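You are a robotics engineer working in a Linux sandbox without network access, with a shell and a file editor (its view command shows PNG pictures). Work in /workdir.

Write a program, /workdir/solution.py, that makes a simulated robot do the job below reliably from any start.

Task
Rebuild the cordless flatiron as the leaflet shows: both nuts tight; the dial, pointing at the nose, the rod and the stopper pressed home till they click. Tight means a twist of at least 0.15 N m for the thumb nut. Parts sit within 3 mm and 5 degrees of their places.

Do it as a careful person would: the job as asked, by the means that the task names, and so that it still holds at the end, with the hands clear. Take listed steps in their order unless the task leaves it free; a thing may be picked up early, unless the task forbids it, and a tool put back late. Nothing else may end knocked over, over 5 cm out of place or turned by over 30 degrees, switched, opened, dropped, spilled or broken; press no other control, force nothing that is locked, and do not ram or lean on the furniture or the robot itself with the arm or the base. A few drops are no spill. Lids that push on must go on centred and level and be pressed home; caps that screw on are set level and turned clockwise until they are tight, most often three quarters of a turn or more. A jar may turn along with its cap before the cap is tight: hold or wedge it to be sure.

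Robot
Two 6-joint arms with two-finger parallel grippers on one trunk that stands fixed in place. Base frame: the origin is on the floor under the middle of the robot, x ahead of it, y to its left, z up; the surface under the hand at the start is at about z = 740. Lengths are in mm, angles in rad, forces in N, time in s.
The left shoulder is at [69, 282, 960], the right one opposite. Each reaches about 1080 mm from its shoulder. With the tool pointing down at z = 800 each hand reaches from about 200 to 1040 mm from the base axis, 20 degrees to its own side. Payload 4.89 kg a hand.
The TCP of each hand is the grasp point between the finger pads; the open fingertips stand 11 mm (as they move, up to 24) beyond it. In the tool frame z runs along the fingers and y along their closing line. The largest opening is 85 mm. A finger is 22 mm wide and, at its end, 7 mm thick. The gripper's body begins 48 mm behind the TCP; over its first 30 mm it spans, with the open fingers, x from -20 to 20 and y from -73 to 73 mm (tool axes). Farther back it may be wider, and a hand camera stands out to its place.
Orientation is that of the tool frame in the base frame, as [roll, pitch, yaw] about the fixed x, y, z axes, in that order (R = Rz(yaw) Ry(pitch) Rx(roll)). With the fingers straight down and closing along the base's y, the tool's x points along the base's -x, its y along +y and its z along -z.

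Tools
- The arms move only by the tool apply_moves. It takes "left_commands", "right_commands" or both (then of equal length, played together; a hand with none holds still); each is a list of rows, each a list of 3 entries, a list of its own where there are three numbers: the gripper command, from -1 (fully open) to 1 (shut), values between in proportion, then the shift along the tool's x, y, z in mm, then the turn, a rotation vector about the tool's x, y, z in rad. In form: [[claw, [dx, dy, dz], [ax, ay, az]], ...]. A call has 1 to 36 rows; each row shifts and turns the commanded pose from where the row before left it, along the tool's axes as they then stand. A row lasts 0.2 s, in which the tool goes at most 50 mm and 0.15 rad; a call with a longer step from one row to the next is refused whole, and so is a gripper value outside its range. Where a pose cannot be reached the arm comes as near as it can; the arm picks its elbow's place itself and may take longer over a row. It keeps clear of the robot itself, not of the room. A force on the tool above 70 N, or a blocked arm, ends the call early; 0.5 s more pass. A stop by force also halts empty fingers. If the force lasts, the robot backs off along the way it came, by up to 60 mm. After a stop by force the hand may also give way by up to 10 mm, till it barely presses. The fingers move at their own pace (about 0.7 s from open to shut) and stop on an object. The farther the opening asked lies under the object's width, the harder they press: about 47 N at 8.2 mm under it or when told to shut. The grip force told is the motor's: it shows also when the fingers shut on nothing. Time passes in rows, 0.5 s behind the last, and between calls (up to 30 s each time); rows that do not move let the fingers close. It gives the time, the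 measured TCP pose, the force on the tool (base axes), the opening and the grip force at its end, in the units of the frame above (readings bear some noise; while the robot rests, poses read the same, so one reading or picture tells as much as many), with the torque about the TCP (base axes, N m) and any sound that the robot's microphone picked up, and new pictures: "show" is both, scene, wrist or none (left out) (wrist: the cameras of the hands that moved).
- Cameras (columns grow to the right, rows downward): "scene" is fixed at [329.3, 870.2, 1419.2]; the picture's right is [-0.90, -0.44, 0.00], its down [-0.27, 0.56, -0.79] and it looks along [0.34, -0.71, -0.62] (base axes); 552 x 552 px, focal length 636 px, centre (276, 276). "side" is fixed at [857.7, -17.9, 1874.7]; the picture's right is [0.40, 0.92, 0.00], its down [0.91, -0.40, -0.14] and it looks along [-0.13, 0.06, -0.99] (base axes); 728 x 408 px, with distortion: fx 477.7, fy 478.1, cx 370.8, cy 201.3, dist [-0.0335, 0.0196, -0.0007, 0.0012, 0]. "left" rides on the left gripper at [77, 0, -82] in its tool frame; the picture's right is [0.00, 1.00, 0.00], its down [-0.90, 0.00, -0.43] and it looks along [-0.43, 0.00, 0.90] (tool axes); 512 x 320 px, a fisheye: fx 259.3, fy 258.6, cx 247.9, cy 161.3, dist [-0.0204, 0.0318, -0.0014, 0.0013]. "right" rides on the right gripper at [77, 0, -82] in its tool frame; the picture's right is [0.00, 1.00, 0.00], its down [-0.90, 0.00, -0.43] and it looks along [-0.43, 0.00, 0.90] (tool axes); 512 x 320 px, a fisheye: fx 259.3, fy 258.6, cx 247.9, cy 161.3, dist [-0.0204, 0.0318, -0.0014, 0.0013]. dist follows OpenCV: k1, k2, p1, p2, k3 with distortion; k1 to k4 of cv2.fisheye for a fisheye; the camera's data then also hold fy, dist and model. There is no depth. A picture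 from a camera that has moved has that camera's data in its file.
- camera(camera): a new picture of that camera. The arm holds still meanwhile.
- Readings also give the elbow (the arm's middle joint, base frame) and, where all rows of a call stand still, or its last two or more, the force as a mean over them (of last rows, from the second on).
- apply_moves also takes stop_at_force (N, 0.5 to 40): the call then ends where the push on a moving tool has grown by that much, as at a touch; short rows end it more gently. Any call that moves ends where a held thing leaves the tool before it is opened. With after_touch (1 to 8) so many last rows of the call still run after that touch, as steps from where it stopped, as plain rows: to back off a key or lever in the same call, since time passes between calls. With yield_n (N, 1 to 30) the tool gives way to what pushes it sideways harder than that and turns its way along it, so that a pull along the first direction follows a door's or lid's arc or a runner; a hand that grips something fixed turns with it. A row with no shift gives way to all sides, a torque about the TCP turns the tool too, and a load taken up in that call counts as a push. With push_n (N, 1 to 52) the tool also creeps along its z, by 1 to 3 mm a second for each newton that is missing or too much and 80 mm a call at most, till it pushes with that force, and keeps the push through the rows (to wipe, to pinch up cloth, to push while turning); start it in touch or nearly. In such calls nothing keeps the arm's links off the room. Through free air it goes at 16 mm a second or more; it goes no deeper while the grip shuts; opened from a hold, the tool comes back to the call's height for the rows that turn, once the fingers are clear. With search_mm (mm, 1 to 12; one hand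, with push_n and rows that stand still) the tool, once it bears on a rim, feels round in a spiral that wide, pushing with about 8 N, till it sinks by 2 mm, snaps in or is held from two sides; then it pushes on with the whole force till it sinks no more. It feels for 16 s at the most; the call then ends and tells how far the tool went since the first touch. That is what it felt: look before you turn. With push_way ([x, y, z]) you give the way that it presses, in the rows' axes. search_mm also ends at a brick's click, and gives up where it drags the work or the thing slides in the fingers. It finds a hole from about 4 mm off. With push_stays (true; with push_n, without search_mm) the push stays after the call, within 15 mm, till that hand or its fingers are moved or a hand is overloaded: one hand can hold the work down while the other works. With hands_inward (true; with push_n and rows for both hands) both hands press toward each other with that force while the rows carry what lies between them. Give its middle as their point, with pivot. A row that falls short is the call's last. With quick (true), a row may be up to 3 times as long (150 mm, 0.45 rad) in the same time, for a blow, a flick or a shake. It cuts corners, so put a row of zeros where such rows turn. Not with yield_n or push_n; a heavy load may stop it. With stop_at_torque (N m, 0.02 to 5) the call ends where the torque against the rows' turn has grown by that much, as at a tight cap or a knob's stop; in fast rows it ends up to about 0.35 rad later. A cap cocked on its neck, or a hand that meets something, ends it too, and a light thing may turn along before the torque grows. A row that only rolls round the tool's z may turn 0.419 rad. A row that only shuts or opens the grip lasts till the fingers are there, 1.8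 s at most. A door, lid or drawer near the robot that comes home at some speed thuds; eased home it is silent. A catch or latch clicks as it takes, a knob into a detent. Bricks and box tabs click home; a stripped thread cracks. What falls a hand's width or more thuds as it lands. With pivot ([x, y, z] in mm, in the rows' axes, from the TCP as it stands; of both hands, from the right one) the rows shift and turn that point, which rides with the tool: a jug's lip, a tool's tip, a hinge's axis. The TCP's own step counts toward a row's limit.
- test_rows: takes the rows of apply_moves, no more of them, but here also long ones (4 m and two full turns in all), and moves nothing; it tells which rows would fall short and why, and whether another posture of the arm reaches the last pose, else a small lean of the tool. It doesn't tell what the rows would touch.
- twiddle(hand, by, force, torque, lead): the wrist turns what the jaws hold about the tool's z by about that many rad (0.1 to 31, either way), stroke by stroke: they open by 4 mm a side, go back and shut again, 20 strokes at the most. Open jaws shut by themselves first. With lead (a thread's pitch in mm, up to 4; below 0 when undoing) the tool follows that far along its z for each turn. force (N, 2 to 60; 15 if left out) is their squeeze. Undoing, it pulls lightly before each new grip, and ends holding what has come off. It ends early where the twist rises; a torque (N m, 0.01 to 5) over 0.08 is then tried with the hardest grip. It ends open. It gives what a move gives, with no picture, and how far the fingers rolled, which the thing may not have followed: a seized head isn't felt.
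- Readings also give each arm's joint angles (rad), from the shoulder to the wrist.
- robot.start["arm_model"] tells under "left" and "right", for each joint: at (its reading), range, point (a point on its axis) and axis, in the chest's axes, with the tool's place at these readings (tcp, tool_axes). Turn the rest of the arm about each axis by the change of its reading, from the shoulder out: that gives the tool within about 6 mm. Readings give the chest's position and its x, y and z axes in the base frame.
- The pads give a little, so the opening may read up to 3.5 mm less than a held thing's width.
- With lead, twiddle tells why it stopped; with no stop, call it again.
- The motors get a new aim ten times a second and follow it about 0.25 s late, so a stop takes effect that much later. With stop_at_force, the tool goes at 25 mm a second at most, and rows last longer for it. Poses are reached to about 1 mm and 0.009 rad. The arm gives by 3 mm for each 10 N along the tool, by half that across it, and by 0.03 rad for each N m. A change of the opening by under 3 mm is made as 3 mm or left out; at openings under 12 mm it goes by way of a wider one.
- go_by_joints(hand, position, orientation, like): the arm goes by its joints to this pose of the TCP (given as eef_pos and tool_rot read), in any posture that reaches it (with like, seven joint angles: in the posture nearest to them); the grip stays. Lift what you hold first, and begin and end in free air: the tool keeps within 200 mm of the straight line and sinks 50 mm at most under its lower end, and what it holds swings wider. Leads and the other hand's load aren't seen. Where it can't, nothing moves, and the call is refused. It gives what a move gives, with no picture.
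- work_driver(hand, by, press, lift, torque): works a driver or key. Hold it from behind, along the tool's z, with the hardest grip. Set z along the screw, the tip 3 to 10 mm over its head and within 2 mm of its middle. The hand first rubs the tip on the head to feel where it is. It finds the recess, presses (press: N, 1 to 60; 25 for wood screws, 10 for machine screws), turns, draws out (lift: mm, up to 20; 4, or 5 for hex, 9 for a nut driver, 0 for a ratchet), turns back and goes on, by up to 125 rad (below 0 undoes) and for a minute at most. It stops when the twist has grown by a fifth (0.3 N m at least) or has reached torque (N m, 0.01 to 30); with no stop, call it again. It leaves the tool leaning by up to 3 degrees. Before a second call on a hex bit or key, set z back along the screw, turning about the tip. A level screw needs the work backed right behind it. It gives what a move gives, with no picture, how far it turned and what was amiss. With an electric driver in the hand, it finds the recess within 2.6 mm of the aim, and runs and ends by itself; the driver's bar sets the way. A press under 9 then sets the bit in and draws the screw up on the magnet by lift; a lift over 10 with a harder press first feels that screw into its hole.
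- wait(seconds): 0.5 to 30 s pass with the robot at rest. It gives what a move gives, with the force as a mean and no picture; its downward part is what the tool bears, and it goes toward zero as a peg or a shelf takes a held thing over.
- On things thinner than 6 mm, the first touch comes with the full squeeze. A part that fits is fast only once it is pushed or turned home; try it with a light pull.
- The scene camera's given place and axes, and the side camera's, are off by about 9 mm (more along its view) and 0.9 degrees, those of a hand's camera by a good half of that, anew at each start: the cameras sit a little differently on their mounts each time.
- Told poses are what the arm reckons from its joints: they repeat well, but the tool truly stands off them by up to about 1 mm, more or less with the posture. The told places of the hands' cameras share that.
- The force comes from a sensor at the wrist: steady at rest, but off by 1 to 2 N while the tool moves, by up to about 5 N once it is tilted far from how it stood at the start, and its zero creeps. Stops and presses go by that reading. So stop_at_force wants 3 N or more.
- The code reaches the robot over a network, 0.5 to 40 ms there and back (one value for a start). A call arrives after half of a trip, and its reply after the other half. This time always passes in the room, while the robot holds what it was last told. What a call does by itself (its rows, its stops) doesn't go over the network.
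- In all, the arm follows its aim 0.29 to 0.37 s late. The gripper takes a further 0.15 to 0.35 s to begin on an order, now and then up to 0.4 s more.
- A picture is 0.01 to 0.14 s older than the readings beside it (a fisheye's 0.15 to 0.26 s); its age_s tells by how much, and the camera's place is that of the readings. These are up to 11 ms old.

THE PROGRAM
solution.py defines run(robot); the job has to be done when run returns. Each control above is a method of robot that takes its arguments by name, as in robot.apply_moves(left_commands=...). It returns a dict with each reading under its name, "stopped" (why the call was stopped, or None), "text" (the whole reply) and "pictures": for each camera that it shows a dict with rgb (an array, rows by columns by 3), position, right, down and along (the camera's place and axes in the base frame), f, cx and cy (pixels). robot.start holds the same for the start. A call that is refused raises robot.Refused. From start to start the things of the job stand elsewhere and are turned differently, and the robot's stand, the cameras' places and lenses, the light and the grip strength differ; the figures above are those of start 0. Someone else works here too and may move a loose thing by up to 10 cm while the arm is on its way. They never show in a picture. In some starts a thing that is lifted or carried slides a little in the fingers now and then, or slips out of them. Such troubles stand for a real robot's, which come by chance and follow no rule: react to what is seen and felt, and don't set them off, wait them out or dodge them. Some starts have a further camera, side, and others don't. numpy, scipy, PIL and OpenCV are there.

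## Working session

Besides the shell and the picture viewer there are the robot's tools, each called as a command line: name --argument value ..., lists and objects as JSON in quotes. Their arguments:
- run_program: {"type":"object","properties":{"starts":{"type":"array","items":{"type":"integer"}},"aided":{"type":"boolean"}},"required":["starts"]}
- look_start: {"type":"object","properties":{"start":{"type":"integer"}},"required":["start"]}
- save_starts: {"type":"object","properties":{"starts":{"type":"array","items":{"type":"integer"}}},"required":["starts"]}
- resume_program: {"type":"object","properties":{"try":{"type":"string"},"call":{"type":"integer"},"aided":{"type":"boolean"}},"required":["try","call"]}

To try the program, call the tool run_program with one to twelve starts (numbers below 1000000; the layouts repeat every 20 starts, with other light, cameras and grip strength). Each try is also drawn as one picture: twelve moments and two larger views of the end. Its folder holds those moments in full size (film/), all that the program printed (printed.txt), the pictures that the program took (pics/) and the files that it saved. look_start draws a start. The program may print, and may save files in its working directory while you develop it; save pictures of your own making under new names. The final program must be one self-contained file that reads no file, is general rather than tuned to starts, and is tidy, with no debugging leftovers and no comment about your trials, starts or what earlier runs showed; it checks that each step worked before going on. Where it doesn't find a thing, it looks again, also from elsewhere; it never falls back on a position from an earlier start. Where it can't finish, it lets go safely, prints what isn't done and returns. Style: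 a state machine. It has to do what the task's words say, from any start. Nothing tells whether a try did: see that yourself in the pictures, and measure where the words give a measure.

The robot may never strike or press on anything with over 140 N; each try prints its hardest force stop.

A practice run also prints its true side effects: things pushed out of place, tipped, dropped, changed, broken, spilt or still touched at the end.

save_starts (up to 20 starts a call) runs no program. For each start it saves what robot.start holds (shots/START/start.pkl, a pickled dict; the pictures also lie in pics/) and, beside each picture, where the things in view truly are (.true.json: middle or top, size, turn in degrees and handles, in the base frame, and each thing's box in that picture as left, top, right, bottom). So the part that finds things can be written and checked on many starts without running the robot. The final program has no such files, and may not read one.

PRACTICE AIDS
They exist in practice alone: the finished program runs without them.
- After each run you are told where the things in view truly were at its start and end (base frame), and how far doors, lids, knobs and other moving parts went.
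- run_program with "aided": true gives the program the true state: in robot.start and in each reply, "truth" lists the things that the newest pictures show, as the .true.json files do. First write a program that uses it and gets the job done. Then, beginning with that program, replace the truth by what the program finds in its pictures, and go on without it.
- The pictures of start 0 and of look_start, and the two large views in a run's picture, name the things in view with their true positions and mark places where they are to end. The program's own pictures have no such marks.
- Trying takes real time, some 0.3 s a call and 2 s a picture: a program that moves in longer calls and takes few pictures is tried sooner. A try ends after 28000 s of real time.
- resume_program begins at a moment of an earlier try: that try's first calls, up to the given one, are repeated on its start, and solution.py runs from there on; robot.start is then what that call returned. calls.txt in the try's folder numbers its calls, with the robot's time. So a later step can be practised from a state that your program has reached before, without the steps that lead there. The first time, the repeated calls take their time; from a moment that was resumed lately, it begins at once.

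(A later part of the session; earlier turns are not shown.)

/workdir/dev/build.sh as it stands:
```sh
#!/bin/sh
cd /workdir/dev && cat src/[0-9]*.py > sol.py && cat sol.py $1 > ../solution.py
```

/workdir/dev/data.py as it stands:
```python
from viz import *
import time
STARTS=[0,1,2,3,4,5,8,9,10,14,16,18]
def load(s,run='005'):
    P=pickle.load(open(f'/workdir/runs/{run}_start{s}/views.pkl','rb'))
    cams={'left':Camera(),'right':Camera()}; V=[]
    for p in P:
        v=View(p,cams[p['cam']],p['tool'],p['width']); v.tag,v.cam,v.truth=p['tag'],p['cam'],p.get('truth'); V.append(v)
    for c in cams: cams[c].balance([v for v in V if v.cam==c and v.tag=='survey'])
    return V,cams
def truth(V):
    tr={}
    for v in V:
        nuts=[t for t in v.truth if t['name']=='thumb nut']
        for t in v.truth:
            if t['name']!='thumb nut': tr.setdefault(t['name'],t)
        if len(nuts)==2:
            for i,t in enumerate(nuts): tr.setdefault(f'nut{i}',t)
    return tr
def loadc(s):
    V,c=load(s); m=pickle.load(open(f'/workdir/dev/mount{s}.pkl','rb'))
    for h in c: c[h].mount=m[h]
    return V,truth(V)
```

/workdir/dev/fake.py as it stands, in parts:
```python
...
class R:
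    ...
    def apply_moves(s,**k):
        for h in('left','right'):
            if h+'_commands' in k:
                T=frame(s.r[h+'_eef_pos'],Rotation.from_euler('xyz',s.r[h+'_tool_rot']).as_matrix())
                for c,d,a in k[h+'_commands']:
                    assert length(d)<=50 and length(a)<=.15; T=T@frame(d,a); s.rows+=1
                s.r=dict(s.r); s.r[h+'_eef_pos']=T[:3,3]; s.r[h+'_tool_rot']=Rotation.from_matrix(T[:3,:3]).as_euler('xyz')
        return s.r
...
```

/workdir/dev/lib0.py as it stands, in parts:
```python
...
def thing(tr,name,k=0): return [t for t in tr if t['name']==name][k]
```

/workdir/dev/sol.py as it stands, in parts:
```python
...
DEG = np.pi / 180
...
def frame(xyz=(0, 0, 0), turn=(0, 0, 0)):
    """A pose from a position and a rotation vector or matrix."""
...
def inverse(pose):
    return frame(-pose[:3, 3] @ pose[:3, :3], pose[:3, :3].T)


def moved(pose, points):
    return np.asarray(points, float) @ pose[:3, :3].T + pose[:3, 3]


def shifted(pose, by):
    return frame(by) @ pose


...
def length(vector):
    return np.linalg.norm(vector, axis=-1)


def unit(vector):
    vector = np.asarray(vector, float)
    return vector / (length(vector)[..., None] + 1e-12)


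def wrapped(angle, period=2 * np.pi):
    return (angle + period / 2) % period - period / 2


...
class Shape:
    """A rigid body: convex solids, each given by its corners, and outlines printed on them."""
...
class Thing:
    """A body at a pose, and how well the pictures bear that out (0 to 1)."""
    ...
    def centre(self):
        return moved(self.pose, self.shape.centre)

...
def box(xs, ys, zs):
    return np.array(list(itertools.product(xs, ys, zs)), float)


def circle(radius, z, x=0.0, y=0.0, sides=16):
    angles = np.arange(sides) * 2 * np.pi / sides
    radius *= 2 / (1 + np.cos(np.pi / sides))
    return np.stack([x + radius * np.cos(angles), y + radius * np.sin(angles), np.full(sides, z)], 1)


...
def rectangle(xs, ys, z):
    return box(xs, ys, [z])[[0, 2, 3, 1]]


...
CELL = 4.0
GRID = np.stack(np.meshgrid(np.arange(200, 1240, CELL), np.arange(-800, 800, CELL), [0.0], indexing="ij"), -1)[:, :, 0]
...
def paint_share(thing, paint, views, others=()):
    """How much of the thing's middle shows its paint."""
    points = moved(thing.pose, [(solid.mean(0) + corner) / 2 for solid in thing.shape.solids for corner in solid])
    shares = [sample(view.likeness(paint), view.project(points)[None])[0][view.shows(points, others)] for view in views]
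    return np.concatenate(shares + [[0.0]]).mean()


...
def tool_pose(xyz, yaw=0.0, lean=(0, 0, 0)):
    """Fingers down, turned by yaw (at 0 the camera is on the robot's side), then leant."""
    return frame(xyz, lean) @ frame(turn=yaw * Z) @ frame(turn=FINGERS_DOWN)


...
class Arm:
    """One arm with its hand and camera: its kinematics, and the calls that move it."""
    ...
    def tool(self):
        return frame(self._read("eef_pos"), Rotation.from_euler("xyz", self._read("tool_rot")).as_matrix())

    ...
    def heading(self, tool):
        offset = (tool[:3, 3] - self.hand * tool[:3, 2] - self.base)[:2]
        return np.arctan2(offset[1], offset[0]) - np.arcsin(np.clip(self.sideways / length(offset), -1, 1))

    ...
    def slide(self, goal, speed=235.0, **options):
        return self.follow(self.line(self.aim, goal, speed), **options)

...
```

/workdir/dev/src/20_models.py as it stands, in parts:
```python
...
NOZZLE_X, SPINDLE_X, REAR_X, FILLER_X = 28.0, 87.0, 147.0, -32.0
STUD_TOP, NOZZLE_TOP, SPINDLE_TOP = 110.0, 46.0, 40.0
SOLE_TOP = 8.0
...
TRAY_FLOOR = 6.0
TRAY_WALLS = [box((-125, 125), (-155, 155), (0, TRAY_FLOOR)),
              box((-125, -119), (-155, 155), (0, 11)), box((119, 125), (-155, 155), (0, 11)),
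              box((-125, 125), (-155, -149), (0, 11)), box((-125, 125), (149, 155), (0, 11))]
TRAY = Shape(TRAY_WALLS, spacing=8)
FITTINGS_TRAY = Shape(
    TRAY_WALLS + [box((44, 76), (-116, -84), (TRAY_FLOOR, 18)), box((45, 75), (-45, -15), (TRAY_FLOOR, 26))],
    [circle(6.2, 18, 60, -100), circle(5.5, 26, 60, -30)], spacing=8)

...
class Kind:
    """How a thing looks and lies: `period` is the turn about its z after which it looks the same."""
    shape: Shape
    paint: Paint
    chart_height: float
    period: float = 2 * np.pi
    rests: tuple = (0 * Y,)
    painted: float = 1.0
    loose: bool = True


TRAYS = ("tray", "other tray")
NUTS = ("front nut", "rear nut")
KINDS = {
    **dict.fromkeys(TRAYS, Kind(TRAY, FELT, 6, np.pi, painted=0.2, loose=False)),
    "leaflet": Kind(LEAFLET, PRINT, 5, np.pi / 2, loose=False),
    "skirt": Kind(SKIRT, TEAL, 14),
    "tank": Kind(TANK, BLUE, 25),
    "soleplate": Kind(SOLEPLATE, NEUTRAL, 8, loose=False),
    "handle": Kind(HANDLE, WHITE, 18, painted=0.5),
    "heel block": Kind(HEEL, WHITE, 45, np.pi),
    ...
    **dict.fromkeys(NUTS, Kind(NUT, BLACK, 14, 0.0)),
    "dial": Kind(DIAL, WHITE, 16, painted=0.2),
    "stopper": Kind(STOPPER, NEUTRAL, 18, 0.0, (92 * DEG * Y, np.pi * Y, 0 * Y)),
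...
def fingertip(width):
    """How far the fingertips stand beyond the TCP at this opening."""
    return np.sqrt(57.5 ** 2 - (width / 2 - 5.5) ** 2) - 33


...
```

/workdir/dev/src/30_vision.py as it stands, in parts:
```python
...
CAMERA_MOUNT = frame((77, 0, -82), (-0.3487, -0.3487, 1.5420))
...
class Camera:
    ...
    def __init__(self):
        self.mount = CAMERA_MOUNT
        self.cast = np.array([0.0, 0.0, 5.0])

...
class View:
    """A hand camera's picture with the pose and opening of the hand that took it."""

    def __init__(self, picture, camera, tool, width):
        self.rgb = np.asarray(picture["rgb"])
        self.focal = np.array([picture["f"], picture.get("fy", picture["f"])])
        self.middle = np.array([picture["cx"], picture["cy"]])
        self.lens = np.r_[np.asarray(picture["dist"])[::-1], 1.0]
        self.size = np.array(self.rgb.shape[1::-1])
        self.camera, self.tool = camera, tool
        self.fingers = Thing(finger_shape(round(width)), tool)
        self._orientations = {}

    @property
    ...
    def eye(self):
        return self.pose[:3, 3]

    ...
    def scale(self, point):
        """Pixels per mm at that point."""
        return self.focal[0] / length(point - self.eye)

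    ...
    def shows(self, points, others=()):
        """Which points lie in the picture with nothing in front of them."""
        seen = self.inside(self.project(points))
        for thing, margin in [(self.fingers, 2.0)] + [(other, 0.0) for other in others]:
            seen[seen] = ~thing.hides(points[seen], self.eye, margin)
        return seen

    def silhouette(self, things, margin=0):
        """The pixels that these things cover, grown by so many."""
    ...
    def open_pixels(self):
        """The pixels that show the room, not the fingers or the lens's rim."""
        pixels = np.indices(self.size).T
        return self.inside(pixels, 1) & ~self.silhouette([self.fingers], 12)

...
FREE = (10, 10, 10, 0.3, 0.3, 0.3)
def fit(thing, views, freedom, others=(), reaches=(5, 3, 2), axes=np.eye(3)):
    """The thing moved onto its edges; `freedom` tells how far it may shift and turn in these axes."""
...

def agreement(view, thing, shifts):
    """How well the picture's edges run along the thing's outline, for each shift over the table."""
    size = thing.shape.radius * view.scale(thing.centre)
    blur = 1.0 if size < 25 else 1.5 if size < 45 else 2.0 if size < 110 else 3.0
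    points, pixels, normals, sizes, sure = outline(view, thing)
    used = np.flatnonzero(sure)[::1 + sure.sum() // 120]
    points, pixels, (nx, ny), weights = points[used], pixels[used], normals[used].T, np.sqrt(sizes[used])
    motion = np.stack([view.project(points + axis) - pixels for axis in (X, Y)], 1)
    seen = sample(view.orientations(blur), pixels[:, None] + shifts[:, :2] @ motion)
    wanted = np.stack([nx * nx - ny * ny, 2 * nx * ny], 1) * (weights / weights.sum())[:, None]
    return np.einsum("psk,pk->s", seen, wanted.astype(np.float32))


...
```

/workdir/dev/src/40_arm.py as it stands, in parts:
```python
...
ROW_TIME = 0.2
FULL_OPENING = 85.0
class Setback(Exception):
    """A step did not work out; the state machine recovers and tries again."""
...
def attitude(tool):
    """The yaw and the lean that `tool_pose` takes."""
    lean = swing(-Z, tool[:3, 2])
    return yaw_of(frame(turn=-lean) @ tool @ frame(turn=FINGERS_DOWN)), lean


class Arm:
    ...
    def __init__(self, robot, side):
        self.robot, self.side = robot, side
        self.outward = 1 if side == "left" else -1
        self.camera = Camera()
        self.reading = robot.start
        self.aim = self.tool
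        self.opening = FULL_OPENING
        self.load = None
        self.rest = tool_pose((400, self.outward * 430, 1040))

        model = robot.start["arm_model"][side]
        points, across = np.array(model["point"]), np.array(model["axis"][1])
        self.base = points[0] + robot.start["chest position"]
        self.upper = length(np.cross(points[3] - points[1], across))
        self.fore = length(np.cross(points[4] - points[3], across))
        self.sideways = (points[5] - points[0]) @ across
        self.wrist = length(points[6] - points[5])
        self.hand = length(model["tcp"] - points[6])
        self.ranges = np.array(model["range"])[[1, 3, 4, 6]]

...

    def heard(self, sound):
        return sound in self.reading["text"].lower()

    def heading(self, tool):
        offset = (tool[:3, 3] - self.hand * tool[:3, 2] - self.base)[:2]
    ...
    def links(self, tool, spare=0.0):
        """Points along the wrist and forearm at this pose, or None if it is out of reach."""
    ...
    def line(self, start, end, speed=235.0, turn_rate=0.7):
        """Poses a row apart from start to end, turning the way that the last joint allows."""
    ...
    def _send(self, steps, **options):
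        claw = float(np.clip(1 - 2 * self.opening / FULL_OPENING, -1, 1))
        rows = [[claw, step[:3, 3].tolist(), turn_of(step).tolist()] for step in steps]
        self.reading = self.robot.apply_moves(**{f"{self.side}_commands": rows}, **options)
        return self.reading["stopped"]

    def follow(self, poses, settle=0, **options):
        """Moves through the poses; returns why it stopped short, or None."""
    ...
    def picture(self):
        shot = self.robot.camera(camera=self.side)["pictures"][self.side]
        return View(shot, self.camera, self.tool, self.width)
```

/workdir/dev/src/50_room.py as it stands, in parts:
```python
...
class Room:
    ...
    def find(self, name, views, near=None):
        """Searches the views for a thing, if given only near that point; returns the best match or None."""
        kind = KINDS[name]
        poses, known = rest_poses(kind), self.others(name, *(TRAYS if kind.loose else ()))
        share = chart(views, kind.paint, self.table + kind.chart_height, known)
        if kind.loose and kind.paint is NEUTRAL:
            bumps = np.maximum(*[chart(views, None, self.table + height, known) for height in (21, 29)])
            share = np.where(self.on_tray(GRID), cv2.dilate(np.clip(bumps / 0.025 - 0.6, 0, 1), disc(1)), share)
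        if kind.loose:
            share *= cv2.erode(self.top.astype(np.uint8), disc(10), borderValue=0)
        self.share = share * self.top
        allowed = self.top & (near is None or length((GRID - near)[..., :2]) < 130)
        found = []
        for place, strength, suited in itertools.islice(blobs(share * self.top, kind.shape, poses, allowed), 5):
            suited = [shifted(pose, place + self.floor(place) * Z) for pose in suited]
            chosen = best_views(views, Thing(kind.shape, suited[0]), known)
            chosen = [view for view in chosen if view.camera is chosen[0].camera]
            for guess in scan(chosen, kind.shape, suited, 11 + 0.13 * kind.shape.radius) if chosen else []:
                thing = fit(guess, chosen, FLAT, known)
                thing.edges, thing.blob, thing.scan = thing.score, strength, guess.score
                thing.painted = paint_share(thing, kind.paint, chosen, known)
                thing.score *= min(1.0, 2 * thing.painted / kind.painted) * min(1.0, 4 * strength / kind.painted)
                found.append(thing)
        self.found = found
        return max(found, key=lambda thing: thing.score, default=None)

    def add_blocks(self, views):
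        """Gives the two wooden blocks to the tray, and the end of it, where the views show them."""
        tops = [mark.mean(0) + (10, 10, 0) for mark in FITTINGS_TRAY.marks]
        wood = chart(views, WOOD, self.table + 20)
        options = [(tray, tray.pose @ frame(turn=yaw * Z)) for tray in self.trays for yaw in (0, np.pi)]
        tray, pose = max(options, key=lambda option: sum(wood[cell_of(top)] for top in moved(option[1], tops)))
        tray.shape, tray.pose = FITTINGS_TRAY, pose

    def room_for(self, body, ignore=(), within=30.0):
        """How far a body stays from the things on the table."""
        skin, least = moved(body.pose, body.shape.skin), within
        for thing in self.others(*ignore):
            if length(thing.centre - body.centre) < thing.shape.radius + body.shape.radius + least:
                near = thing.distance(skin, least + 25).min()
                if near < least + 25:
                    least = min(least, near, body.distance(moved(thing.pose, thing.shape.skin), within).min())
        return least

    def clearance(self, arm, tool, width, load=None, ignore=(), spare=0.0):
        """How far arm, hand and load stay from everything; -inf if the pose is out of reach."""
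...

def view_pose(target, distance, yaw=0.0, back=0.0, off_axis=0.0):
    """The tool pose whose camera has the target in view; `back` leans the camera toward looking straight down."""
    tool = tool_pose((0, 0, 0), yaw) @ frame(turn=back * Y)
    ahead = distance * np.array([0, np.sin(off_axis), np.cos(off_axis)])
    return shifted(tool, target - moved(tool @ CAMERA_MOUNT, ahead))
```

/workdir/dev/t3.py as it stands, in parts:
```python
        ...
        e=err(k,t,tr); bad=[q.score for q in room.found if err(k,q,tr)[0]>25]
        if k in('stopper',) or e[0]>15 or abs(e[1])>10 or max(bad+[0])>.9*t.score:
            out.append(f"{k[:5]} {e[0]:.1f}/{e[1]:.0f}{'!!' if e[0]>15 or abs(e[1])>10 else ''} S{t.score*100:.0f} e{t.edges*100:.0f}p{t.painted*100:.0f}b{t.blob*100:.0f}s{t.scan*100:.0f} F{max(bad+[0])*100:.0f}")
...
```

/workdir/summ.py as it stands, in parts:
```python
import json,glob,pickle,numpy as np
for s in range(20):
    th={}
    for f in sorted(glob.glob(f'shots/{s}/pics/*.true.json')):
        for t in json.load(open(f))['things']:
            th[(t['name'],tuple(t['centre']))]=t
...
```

View /workdir/m.png

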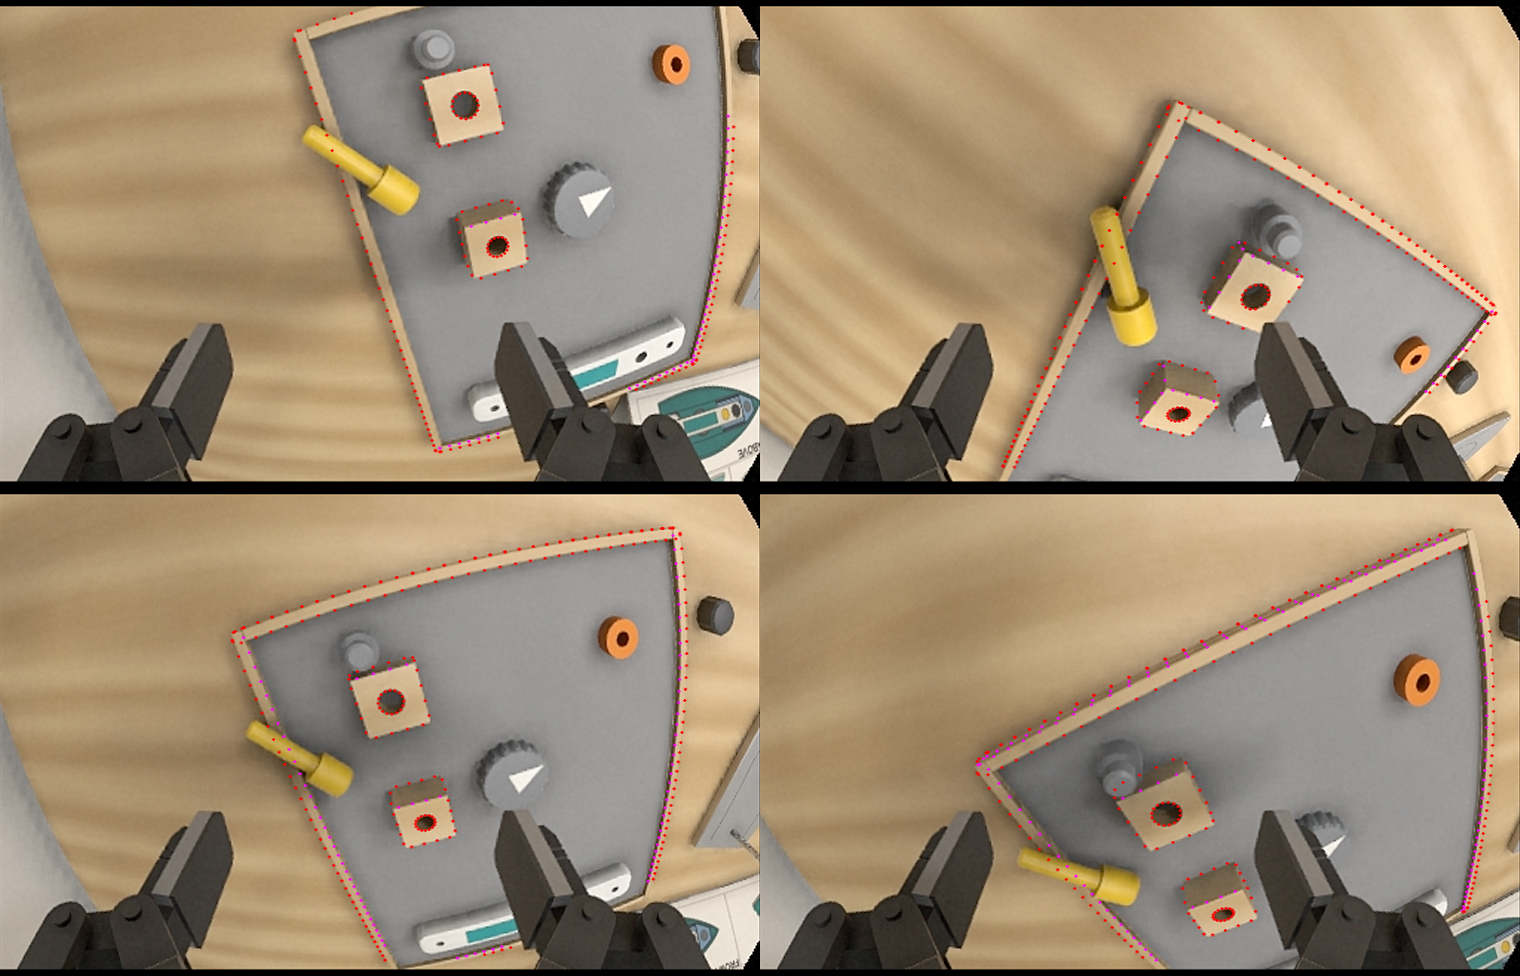

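```bash
cd /workdir/dev; python - <<'EOF'
p='src/20_models.py'; s=open(p).read()
s=s.replace("TRAY = Shape(TRAY_WALLS, spacing=8)","FELT_BORDER = rectangle((-118.7, 118.7), (-148.7, 148.7), TRAY_FLOOR)\nTRAY = Shape(TRAY_WALLS, [FELT_BORDER], spacing=8)")
s=s.replace("    [circle(6.2, 18, 60, -100), circle(5.5, 26, 60, -30)], spacing=8)","    [FELT_BORDER, circle(6.2, 18, 60, -100), circle(5.5, 26, 60, -30)], spacing=8)")
s=s.replace("    painted: float = 1.0","    painted: float = 0.4").replace("np.pi, painted=0.2, loose","np.pi, loose").replace("18, painted=0.5","18, painted=0.3").replace("16, painted=0.2","16, painted=0.07")
open(p,'w').write(s)
p='src/50_room.py'; s=open(p).read()
s=s.replace("FITTINGS_TRAY.marks]","FITTINGS_TRAY.marks[1:]]").replace("min(1.0, 2 * thing.painted / kind.painted) * min(1.0, 4 * strength / kind.painted)","min(1.0, strength / kind.painted)")
open(p,'w').write(s)
EOF
sh build.sh; export OMP_NUM_THREADS=1 OPENBLAS_NUM_THREADS=1; sed -i "s/if k in('stopper',) or e/if e/; s/>.9\*t.score/>.7*t.score/" t3.py; (python t3.py 0 1 2 3 4 5 & python t3.py 8 9 10 14 16 18; wait); cat ../runs/005_start{3,8,16}/printed.txt; python - <<'EOF'
from data import *
class R: pass
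for s in (3,8,16):
    r=R(); r.start=pickle.load(open(f'../shots/{s}/start.pkl','rb')); A={h:Arm(r,h) for h in('left','right')}
    V,c=load(s); out=[]
    for v in V:
        a=A[v.cam]; tool=v.tool; h=a.heading(tool); ahead,left=frame(turn=h*Z)[:3,:2].T; al=tool[:3,2]; first=tool[:3,3]-a.hand*al-a.wrist*unit(np.cross(al,left))-a.sideways*left
        out.append((round(float(length(first-a.base))),v.tag,tool[:3,3].round().tolist()))
    print(s,a.upper+a.fore,sorted(out)[-3:])
print(a.ranges,a.upper,a.fore,a.sideways,a.wrist,a.hand,a.base, r.start['arm_model']['right']['range'])
EOF
```

```text
8 17 leafl 4.4/0 S58 e58p72b63s26 F50 | tank 6.4/0 S61 e61p98b69s60 F44 | stopp 8.7/-92!! S25 e25p91b42s21 F16
0 17 
9 16 
1 16 tank 6.2/0 S41 e41p96b69s45 F33 | gaske 0.8/-34!! S45 e45p92b67s44 F0
10 16 solep 2.1/0 S51 e51p73b87s52 F36 | handl 4.5/-0 S47 e47p30b43s58 F36
2 17 tank 1.0/0 S49 e49p96b73s50 F37
14 16 tank 0.3/0 S65 e65p97b69s61 F46
3 17 tank 8.3/-2 S52 e52p97b67s57 F37
16 16 leafl 8.5/-0 S61 e61p81b61s29 F44 | tank 8.9/1 S41 e41p98b67s50 F35 | stopp 1.0/0 S37 e37p93b82s24 F34
4 17 tank 5.7/-0 S70 e70p95b70s58 F53
18 17 
5 18 leafl 5.9/-0 S87 e87p71b74s35 F65
GO None (np.float64(23.12953480976886), np.float64(0.04916287356075355))
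GO None (np.float64(36.73690242794018), np.float64(0.19703269170919072))
GO None (np.float64(4.105258374730174), np.float64(0.008980650529279596))
GO None (np.float64(3.009983388658434), np.float64(0.009893704561810181))
GO None (np.float64(27.207212060927745), np.float64(0.007069554629882658))
GO None (np.float64(4.032369030731157), np.float64(0.007772872433895785))
GO None (np.float64(2.1748563170931603), np.float64(0.00751365623846852))
GO None (np.float64(13.039196601411557), np.float64(0.09374959927595888))
3 817.0069246997112 [(766, 'close0 iron handle', [968.0, -278.0, 846.0]), (767, 'close0 nut1', [961.0, -236.0, 836.0]), (770, 'close1 nut1', [964.0, -237.0, 831.0])]
8 816.9952447575051 [(737, 'close1 soleplate', [824.0, -26.0, 889.0]), (756, 'close0 soleplate', [854.0, -2.0, 928.0]), (766, 'close0 iron handle', [966.0, -276.0, 845.0])]
16 816.9529250817516 [(728, 'calib', [843.0, -234.0, 846.0]), (740, 'close1 iron handle', [930.0, -228.0, 802.0]), (766, 'close0 iron handle', [956.0, -226.0, 848.0])]
[[-1.66  1.95]
 [ 0.03  2.86]
 [-1.15  4.76]
 [-3.05  3.05]] 424.9565824876137 391.99634259413796 134.01328 141.43581583177576 142.00003521126322 [  59.9 -420.   960. ] [[-2.96706, 2.96706], [-1.65806, 1.95477], [0.0, 0.0], [0.03491, 2.86234], [-1.15192, 4.76475], [-2.96706, 2.96706], [-3.05433, 3.05433]]
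```

```bash
cd /workdir/dev; python - <<'EOF'
import json,glob,numpy as np,pickle
for s in range(20):
    th={}
    for f in glob.glob(f'/workdir/shots/{s}/pics/*.true.json'):
        for t in json.load(open(f))['things']: th[t['name'],tuple(t['centre'])]=t
    o=[]
    for t in th.values():
        if any(w in t['name'] for w in('tray','leaf','napk')): continue
        x,y,z=t['centre']; d=np.hypot(x-60,abs(y)-420)
        if d>870: o.append((t['name'][-6:],x,y,round(d),t.get('yaw')))
    if o: print(s,o)
EOF
cat > e4.py <<'EOF'
def run(robot):
    a=Arm(robot,'right'); b=Arm(robot,'left'); b.slide(b.rest)
    for th in (0,20):
        a.slide(tool_pose((880,-330,830),0,-th*DEG*Y))
        st=inverse(a.aim)@shifted(a.aim,5*X)
        r=robot.test_rows(right_commands=[[-1,st[:3,3].tolist(),[0,0,0]]]*36); print(th,{k:v for k,v in r.items() if k not in('truth','pictures')})
    a.slide(tool_pose((940,-330,830)))
    for x in (965,975,985,1000):
        s=a.slide(tool_pose((x,-330,830))); print(x,s,a.tool[:3,3],a.reading['right_joint angles'])
    print(a.reading['text'][-400:])
    a.slide(tool_pose((940,-330,830)));print(a.tool[:3,3])
    try:
        r=robot.go_by_joints(hand='right',position=[1000,-330,830],orientation=[np.pi,0,np.pi]); print(r['right_eef_pos'],r['right_joint angles'])
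    except robot.Refused as e: print(e)
EOF
sh build.sh e4.py
```

```text
3 [('handle', 932.0, -278.0, 883, -74.0), ('mb nut', 996.0, -239.0, 953, 10.0)]
8 [('handle', 930.0, -276.0, 882, -73.0)]
16 [('handle', 931.0, -229.0, 892, -81.0)]
```

run_program --starts '[3]' --aided true

```text
start 3: the program ran to its end; ended at 12 s after 12 calls; force stops 0; side effects: none; picture: runs/006_start3/film.png
truly, at the start (base frame, mm): soleplate middle [786.0, -41.0, 795.0], turned -12.0 degrees; steam gasket middle [720.0, -266.0, 751.0], turned -74.0 degrees; iron skirt middle [844.0, 261.0, 759.0], turned 12.0 degrees; water tank middle [755.0, 360.0, 773.0], turned 12.0 degrees; heel block middle [740.0, 475.0, 767.0], turned 39.0 degrees; iron handle middle [932.0, -278.0, 754.0], turned -74.0 degrees; thermostat dial middle [803.0, -320.0, 752.0], turned -53.0 degrees; thumb nut middle [698.0, -183.0, 748.0], turned 84.0 degrees; thumb nut middle [996.0, -239.0, 748.0], turned 10.0 degrees; anti-scale rod middle [786.0, -439.0, 756.0], turned 58.0 degrees; filler stopper middle [731.0, -405.0, 757.0], turned 118.0 degrees; fittings tray middle [835.0, -305.0, 753.0], turned -74.0 degrees
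truly, at the end (base frame, mm): soleplate middle [786.0, -41.0, 795.0], turned -12.0 degrees; steam gasket middle [720.0, -266.0, 751.0], turned -74.0 degrees; iron skirt middle [844.0, 261.0, 759.0], turned 12.0 degrees; water tank middle [755.0, 360.0, 773.0], turned 12.0 degrees; heel block middle [740.0, 475.0, 767.0], turned 39.0 degrees; iron handle middle [932.0, -278.0, 754.0], turned -74.0 degrees; thermostat dial middle [803.0, -320.0, 752.0], turned -53.0 degrees; thumb nut middle [698.0, -183.0, 748.0], turned 84.0 degrees; thumb nut middle [996.0, -239.0, 748.0], turned 10.0 degrees; anti-scale rod middle [786.0, -439.0, 756.0], turned 58.0 degrees; filler stopper middle [731.0, -405.0, 757.0], turned 118.0 degrees; fittings tray middle [835.0, -305.0, 753.0], turned -74.0 degrees; leaflet middle [1076.0, 0.0, 873.0], turned -90.0 degrees; pink napkin middle [555.0, 731.0, 760.0], its own corners [[552.0, 719.0, 740.0], [541.0, 677.0, 741.0], [615.0, 674.0, 741.0], [578.0, 806.0, 741.0]], 20% lying open
0 {'stopped': None, 'text': 'right hand would fall short: row 20, 21, 22, 23, 24, 25, 26, 27, 28, 29, 30, 31, 32, 33, 34, 35, 36 (row 20: joint 3 at its end (1 is at the shoulder); short by 4.0 mm and 0.0 rad; no clear posture reaches the last pose from here)', 'right hand would fall short': 'row 20, 21, 22, 23, 24, 25, 26, 27, 28, 29, 30, 31, 32, 33, 34, 35, 36 (row 20: joint 3 at its end (1 is at the shoulder); short by 4.0 mm and 0.0 rad; no clear posture reaches the last pose from here)'}
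20 {'stopped': None, 'text': 'every row is in reach', 'every row is in reach': ''}
965 None [ 964.2 -329.9  830.5] [-0.047, 1.274, 0.0, 0.326, 1.602, 1.574, -0.047]
975 None [ 974.3 -329.8  829.9] [-0.047, 1.389, 0.0, 0.091, 1.484, 1.574, -0.045]
985 None [ 975.  -330.4  830.3] [-0.047, 1.401, 0.0, 0.066, 1.471, 1.574, -0.047]
1000 None [ 975.6 -329.8  829.8] [-0.047, 1.422, 0.0, 0.023, 1.45, 1.574, -0.047]
0.047, 1.422, 0.0, 0.023, 1.45, 1.574, -0.047]
right_elbow: [480.0, -433.0, 1023.1]
right hand out of reach, approached as far as the arm can: row 1 (row 1: joint 3 at its end (1 is at the shoulder); short by 14.0 mm and 0.0 rad)
right joints allow a turn about the tool's z of: [2.967, -2.967]
chest position: [0.0, -0.1, 960.0]
chest axes: [[1.0, 0.0, -0.0001], [0.0, 1.0, 0.0], [0.0001, 0.0, 1.0]]
[ 915.4 -330.2  829.6]
it found no way there; nothing moved
```

```bash
cd /workdir/dev; python - <<'EOF'
p='src/40_arm.py'; s=open(p).read()
s=s.replace('''        self.wrist = length(points[6] - points[5])
        self.hand = length(model["tcp"] - points[6])
''','''        self.wrist = length(np.cross(points[6] - points[5], model["axis"][6]))
        self.hand = abs((model["tcp"] - points[5]) @ model["axis"][6])
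''')
s=s.replace('''        return self.reading["stopped"]

    def follow''','''        return self.reading["stopped"] or ("out of reach" if "out of reach" in self.reading["text"] else None)

    def follow''')
open(p,'w').write(s)
EOF
sh build.sh; python - <<'EOF'
from data import *
class R: pass
r=R(); r.start=pickle.load(open(f'../shots/3/start.pkl','rb')); a=Arm(r,'right'); print(a.wrist,a.hand)
for x in (940,955,964,968,975): print(x,a.links(tool_pose((x,-330,830))) is not None)
print(a.links(a.tool)[[0,1,2,3,4,5,-1]], r.start['right_elbow'])
for th in (0,5,10,15): print(th,a.links(tool_pose((996,-239,765),0,-th*DEG*Y)) is not None)
EOF
python ../summ.py | head -20 | cut -c1-420
```

```text
100.04157026111149 242.10452999999998
940 True
955 True
964 True
968 False
975 False
[[ 517.7  -214.88 1248.1 ]
 [ 517.7  -214.84 1308.1 ]
 [ 468.25 -222.39 1288.11]
 [ 399.03 -232.93 1288.12]
 [ 428.89 -296.15 1288.11]
 [ 441.99 -382.14 1288.11]
 [  63.5  -419.57 1385.02]] [62.0, -413.0, 1385.0]
0 False
5 False
10 True
15 TrueTraceback (most recent call last):
  File "/workdir/dev/../summ.py", line 7, in <module>
    d=pickle.load(open(f'shots/{s}/start.pkl','rb'))
                  ~~~~^^^^^^^^^^^^^^^^^^^^^^^^^^^^^
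FileNotFoundError: [Errno 2] No such file or directory: 'shots/0/start.pkl'
```

```bash
cd /workdir/dev; cat > src/25_parts.py <<'EOF'
# --------------------------------------------------------------------------
# The parts: how each is held, where it goes and how it is made fast
# --------------------------------------------------------------------------

ANY_YAW = tuple(range(0, 360, 15))


@dataclass(frozen=True, eq=False)
class Grasp:
    """The tool's pose in a part's frame, with the part's width there; `cant` leans the hand sideways to reach far."""
    pose: np.ndarray
    width: float
    pitch: float
    cant: float
    cost: float


def grasps(point, width, yaws, tips, pitches=(0, 12, -12, 30, -30), cost=0.0):
    """Grasps about a point, angles in degrees; `tips` are the fingertips' offsets (aside, beyond) from it, best first."""
    result = []
    for yaw, (i, pitch), (j, (aside, beyond)) in itertools.product(yaws, enumerate(pitches), enumerate(tips)):
        pose = tool_pose(point, yaw * DEG) @ frame(turn=pitch * DEG * Y) @ frame((aside, 0, beyond - fingertip(width)))
        result += [Grasp(pose, width, pitch, cant * DEG, cost + 0.7 * i + 0.7 * j + abs(cant))
                   for cant in ((0, 10, -10) if pitch == 0 else (0,))]
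    return result


def straight(*depths):
    return [(0, depth) for depth in depths]


SLANTED_TIPS = [(0, 7), (0, 4.5), (5.5, 5), (-5.5, 5), (0, 2), (4, 3), (-4, 3), (0, -1.5)]
PLUG_PITCHES = (45, 50, 40, 90, 75, 105, 0, 180, 135)


@dataclass(frozen=True, eq=False)
class Part:
    """`seat` is where its origin ends up in the iron, `entry` the height at which it meets its pin or hole."""
    grasps: list
    seat: tuple = (0, 0, 0)
    entry: float = 0.0
    mount_pitches: tuple = (0,)
    fastening: str = ""
    pinch: float = 9.0


PARTS = {
    "soleplate": Part(grasps((0, 0, 100), 6, (90, 270), straight(29), (0,))
                      + grasps((REAR_X, 0, 100), 6, (90, 270), straight(29), (0,), cost=3)),
    "gasket": Part(grasps((0, 0, 4.7), 21.8, ANY_YAW, straight(3.2, 2, 0.5, -1.5)),
                   (NOZZLE_X, 0, SOLE_TOP), NOZZLE_TOP, pinch=3.5),
    "skirt": Part([grasp for x in (66, 50, 82, 36, 98)
                   for grasp in grasps((x, 0, 15), 52.7, (0, 180), straight(4), cost=abs(x - 66) / 8)],
                  (0, 0, SOLE_TOP), STUD_TOP),
    "dial": Part(grasps((0, 0, 6), 41, ANY_YAW, straight(3.5, 2, 0)),
                 (SPINDLE_X, 0, 28), SPINDLE_TOP, fastening="press"),
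    "heel block": Part(grasps((0, 0, 45), 32.8, (90, 270), straight(20, 12))
                       + grasps((0, 0, 45), 50.4, (0, 180), straight(20, 12)),
                       (REAR_X, 0, 28), STUD_TOP),
    "tank": Part(grasps((6, 0, 24), 52, (0, 180), straight(6))
                 + grasps((13, 0, 45), 60, (90, 270), straight(10), cost=6),
                 (0, 0, 28), STUD_TOP),
    "handle": Part([grasp for x in (74, 58, 90, 42, 106)
                    for grasp in grasps((x, 0, 8), 30, (0, 180), straight(5, 2), cost=abs(x - 74) / 8)],
                   (0, 0, 83), STUD_TOP),
    **{name: Part(grasps((0, 0, 8), 23.5, ANY_YAW, straight(5, 3, 1)), (x, 0, 99), STUD_TOP, fastening="screw")
       for name, x in zip(NUTS, (0, REAR_X))},
    "stopper": Part(grasps((0, 0, 15.5), 17.7, ANY_YAW, SLANTED_TIPS, PLUG_PITCHES)
                    + grasps((0, 0, 10.5), 18, ANY_YAW, straight(1.5), (135,), cost=2),
                    (FILLER_X, 0, 48.6), 56.6, (0, 40, 45, 50), "press"),
    "rod": Part(grasps((0, 0, 49), 18, ANY_YAW, SLANTED_TIPS, PLUG_PITCHES)
                + grasps((0, 0, 28), 9.8, (0, 180), straight(4, 2), (90, 84), cost=4)
                + grasps((0, 0, 14), 9.8, (0, 180), straight(3, 1.5), (90, 84), cost=6),
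                (NOZZLE_X, 0, 61), 99, (0, 40, 45, 50), "press"),
}


@lru_cache(maxsize=None)
def assembled(names):
    """The shape of the iron with these parts on it."""
    shapes = [(KINDS[name].shape, np.array(PARTS[name].seat)) for name in names]
    return Shape([solid + seat for shape, seat in shapes for solid in shape.solids],
                 [mark + seat for shape, seat in shapes for mark in shape.marks], spacing=3)


def alike(name, pose):
    """The poses in which the part looks and works as in this one."""
    step = KINDS[name].period or 15 * DEG
    return [pose @ frame(turn=yaw * Z) for yaw in np.arange(0, 2 * np.pi - 0.01, step)]


def unrolled(pose):
    """The pose of a round part, rolled about its axis until its y is level."""
    axis = pose[:3, 2]
    side = unit(np.cross(Z, axis)) if abs(axis[2]) < 0.995 else unit(np.cross(axis, X))
    return frame(pose[:3, 3], np.stack([np.cross(side, axis), side, axis], 1))


EOF
cat > src/60_planning.py <<'EOF'
# --------------------------------------------------------------------------
# Choosing grasps and viewpoints
# --------------------------------------------------------------------------

# The gap between each open finger and the part, the sideways slack to everything else, and what that costs.
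LEEWAYS = ((9, 5, 0), (6, 3, 1), (4, 2, 2.5), (2.5, 1, 5), (2, 0, 9))


def leeway(room, arm, tool, width, ignore):
    """The opening with which the hand can come down to this pose or leave it, and its cost (inf if none)."""
    def clear(shift, opening):
        return room.clearance(arm, shifted(tool, shift), opening, ignore=ignore) > 0.5

    if clear(0 * Z, width):
        side = unit(tool[:3, 1] * (1, 1, 0))
        nudges = [a * side + b * np.cross(Z, side) for a in (1, -1) for b in (1, -1)]
        for space, slack, cost in LEEWAYS:
            opening = min(width + 2 * space, FULL_OPENING)
            if all(clear(shift, opening) for shift in [slack * nudge for nudge in nudges] + [12 * Z, 30 * Z, 55 * Z]):
                return opening, cost
    return width + 4, np.inf


def strain(arm, tool):
    """A cost for wrist angles far from the easy ones."""
    yaw, lean = attitude(tool)
    return 0.5 * wrapped(yaw - arm.heading(tool)) ** 2 + (np.inf if length(lean) > 56 * DEG else length(lean))


def cheapest(options, surcharge):
    """The (cost, option) that is least once the slow `surcharge` is added, or (inf, None)."""
    best = (np.inf, None)
    for cost, option in sorted(options, key=lambda pair: pair[0]):
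        if cost >= best[0]:
            break
        best = min(best, (cost + surcharge(option), option), key=lambda pair: pair[0])
    return best


def choose_release(room, arm, name, grasp_pose, width, goals):
    """The cost and tool pose that best put the part at one of the goals, each a (cost, pose)."""
    tools = [(cost + strain(arm, goal @ grasp_pose), goal @ grasp_pose) for cost, goal in goals]
    return cheapest(tools, lambda tool: 0.5 * leeway(room, arm, tool, width, (name,))[1])


def grasping_tool(thing, grasp):
    tip = frame(fingertip(grasp.width) * Z)
    return thing.pose @ grasp.pose @ tip @ frame(-abs(grasp.cant) * grasp.width * 0.7 * Z, grasp.cant * X) @ inverse(tip)


def choose_grasp(room, arm, name, candidates, goals, ignore=()):
    """The grasp with which the part can best be taken and put at one of the goals, or None."""
    thing = room.things[name]

    def surcharge(grasp):
        cost = leeway(room, arm, grasping_tool(thing, grasp), grasp.width, (name, *ignore))[1]
        return cost if cost == np.inf else cost + choose_release(room, arm, name, grasp.pose, grasp.width, goals)[0]

    level = [grasp for grasp in candidates if abs(thing.pose[2, :3] @ grasp.pose[:3, 1]) < 0.15]
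    return cheapest([(grasp.cost + strain(arm, grasping_tool(thing, grasp)), grasp) for grasp in level], surcharge)[1]


def view_pose(target, distance, yaw=0.0, back=0.0, off_axis=0.0):
    """The tool pose whose camera has the target in view; `back` leans the camera toward looking straight down."""
    tool = tool_pose((0, 0, 0), yaw) @ frame(turn=back * Y)
    ahead = distance * np.array([0, np.sin(off_axis), np.cos(off_axis)])
    return shifted(tool, target - moved(tool @ CAMERA_MOUNT, ahead))


def viewpoints_around(thing):
    distance = 135 + thing.shape.radius
    return [view_pose(thing.centre, distance + farther, yaw * DEG, back * DEG, off_axis * DEG)
            for farther in (0, 70) for yaw in (0, 50, -50, 100, -100)
            for back, off_axis in ((0, -12), (0, 12), (25, 15))]


def viewpoints_beside(tool):
    """Poses for a hand that holds something and is to stay turned as it is."""
    return [shifted(tool, shift) for shift in box((-50, 0, 50, 100), (-130, -60, 60, 130), (0, 50))]


def choose_viewpoints(room, arm, thing, candidates, count=2):
    """Clear poses that show much of the thing, large, and from different sides."""
    skin = moved(thing.pose, thing.shape.skin[::1 + len(thing.shape.skin) // 80])
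    others = [other for other in room.others(*TRAYS) if other is not thing]
    options = []
    for tool in candidates:
        if room.clearance(arm, tool, max(arm.width, arm.opening), arm.load, spare=1) > 12:
            view = arm.preview(tool)
            sights = unit(view.eye - skin)
            worth = (0.05 + view.shows(skin + 3 * sights, others).mean()) ** 2 * view.scale(thing.centre)
            options.append((worth, unit(sights.mean(0)), tool))
    chosen, here = [], arm.aim
    while options and len(chosen) < count:
        _, sight, here = max(options, key=lambda option: option[0] / (4 + len(arm.line(here, option[2])) * ROW_TIME))
        options = [(worth * min(1.0, length(other - sight) / 0.55) ** 2, other, tool) for worth, other, tool in options]
        chosen.append(here)
    if not chosen:
        raise Setback("no clear place to look from")
    return chosen


EOF
python - <<'EOF'
p='src/50_room.py'; s=open(p).read()
s=s[:s.index("def view_pose")]
s=s.replace('''    def room_for(self''','''    def free_spot(self, name, wish, space, stretch=0.0):
        """A bare place near the wish with that much space about it, and about points `stretch` before and behind."""
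        free = self.bare & self.top
        for thing in self.others(name):
            free &= thing.distance((GRID + thing.centre[2] * Z).reshape(-1, 3), 10).reshape(free.shape) > 5
        room = cv2.distanceTransform(np.pad(free, 1).astype(np.uint8), cv2.DIST_L2, 5)[1:-1, 1:-1] * CELL
        room = cv2.erode(room, np.ones((2 * round(stretch / CELL) + 1, 1)))
        cost = length(GRID[..., :2] - wish) + 4 * np.maximum(0, space - room) + 40 * np.maximum(0, 0.6 * space - room)
        return GRID[np.unravel_index(cost.argmin(), cost.shape)] + self.table * Z

    def room_for(self''',1)
s=s.replace("        self.share = share * self.top\n","").replace("        self.found = found\n","").replace("                thing.edges, thing.blob, thing.scan = thing.score, strength, guess.score\n","").replace("                thing.painted = paint_share(thing, kind.paint, chosen, known)\n","")
open(p,'w').write(s)

p='src/30_vision.py'; s=open(p).read()
s=s.replace("def __init__(self, picture, camera, tool, width):","def __init__(self, picture, camera, tool, width, load=None):")
s=s.replace('''        self._orientations = {}
''','''        self.carried = [] if load is None else [Thing(load.shape, tool @ load.pose)]
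        self._orientations = {}
''')
s=s.replace("[(self.fingers, 2.0)] + [(other","[(near, 2.0) for near in (self.fingers, *self.carried)] + [(other")
s=s.replace("self.silhouette([self.fingers], 12)","self.silhouette([self.fingers, *self.carried], 12)")
s=s.replace('''def agreement(''','''def settle(thing, views, usual, others=(), axes=np.eye(3), jolts=()):
    """Fits the thing within its usual freedom, unless it fits clearly better tilted or jolted out of that."""
    plain = fit(thing, views, usual, others, (8, 4, 3, 2), axes)
    about = frame(plain.centre, axes)
    starts = [plain.pose] + [about @ jolt @ inverse(about) @ plain.pose for jolt in jolts if plain.score < 0.6]
    free = max((fit(Thing(thing.shape, pose), views, FREE, others, (8, 5, 3, 2), axes) for pose in starts),
               key=lambda fitted: fitted.score)
    return free if free.score > plain.score + 0.06 else plain


def agreement(''')
open(p,'w').write(s)

p='src/40_arm.py'; s=open(p).read()
s=s.replace('''        return View(shot, self.camera, self.tool, self.width)
''','''        return View(shot, self.camera, self.tool, self.width, self.load)

    def preview(self, tool):
        """The geometry of a picture not yet taken."""
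        return View(self.robot.start["pictures"][self.side], self.camera, tool, self.width, self.load)
''')
s=s.replace('''    def heard(self, sound):
        return sound in self.reading["text"].lower()

''','')
s=s.replace('''        self.load = None
''','''        self.load = None
        self.clicked = False
''')
s=s.replace('''        self.reading = self.robot.apply_moves(**{f"{self.side}_commands": rows}, **options)
''','''        self.reading = self.robot.apply_moves(**{f"{self.side}_commands": rows}, **options)
        self.clicked |= "click" in self.reading["text"]
''')
open(p,'w').write(s)
EOF
grep -n "^[a-z_ ]*:" -o /workdir/runs/006_start3/printed.txt | head -5; python - <<'EOF'
import pickle
d=pickle.load(open('/workdir/shots/3/start.pkl','rb')); print([k for k in d]); print({k:v for k,v in d['pictures']['left'].items() if k!='rgb'})
EOF
```

```text
8:right_elbow:
11:chest position:
12:chest axes:
['stopped', 'text', 'time', 'left_eef_pos', 'left_tool_rot', 'left_force', 'left_wrist_torque', 'left_width', 'left_finger_force', 'left_joint angles', 'left_elbow', 'right_eef_pos', 'right_tool_rot', 'right_force', 'right_wrist_torque', 'right_width', 'right_finger_force', 'right_joint angles', 'right_elbow', 'chest position', 'chest axes', 'pictures', 'arm_model']
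{'position': array([ 448.5,  196.8, 1184. ]), 'right': array([ 2.3e-03,  1.0e+00, -2.0e-04]), 'down': array([ 0.9029, -0.002 ,  0.4299]), 'along': array([ 0.4299, -0.001 , -0.9029]), 'f': 259.3, 'cx': 247.9, 'cy': 161.3, 'fy': 258.6, 'dist': array([-0.0204,  0.0318, -0.0014,  0.0013]), 'model': 'fisheye', 'age_s': 0.227}
```

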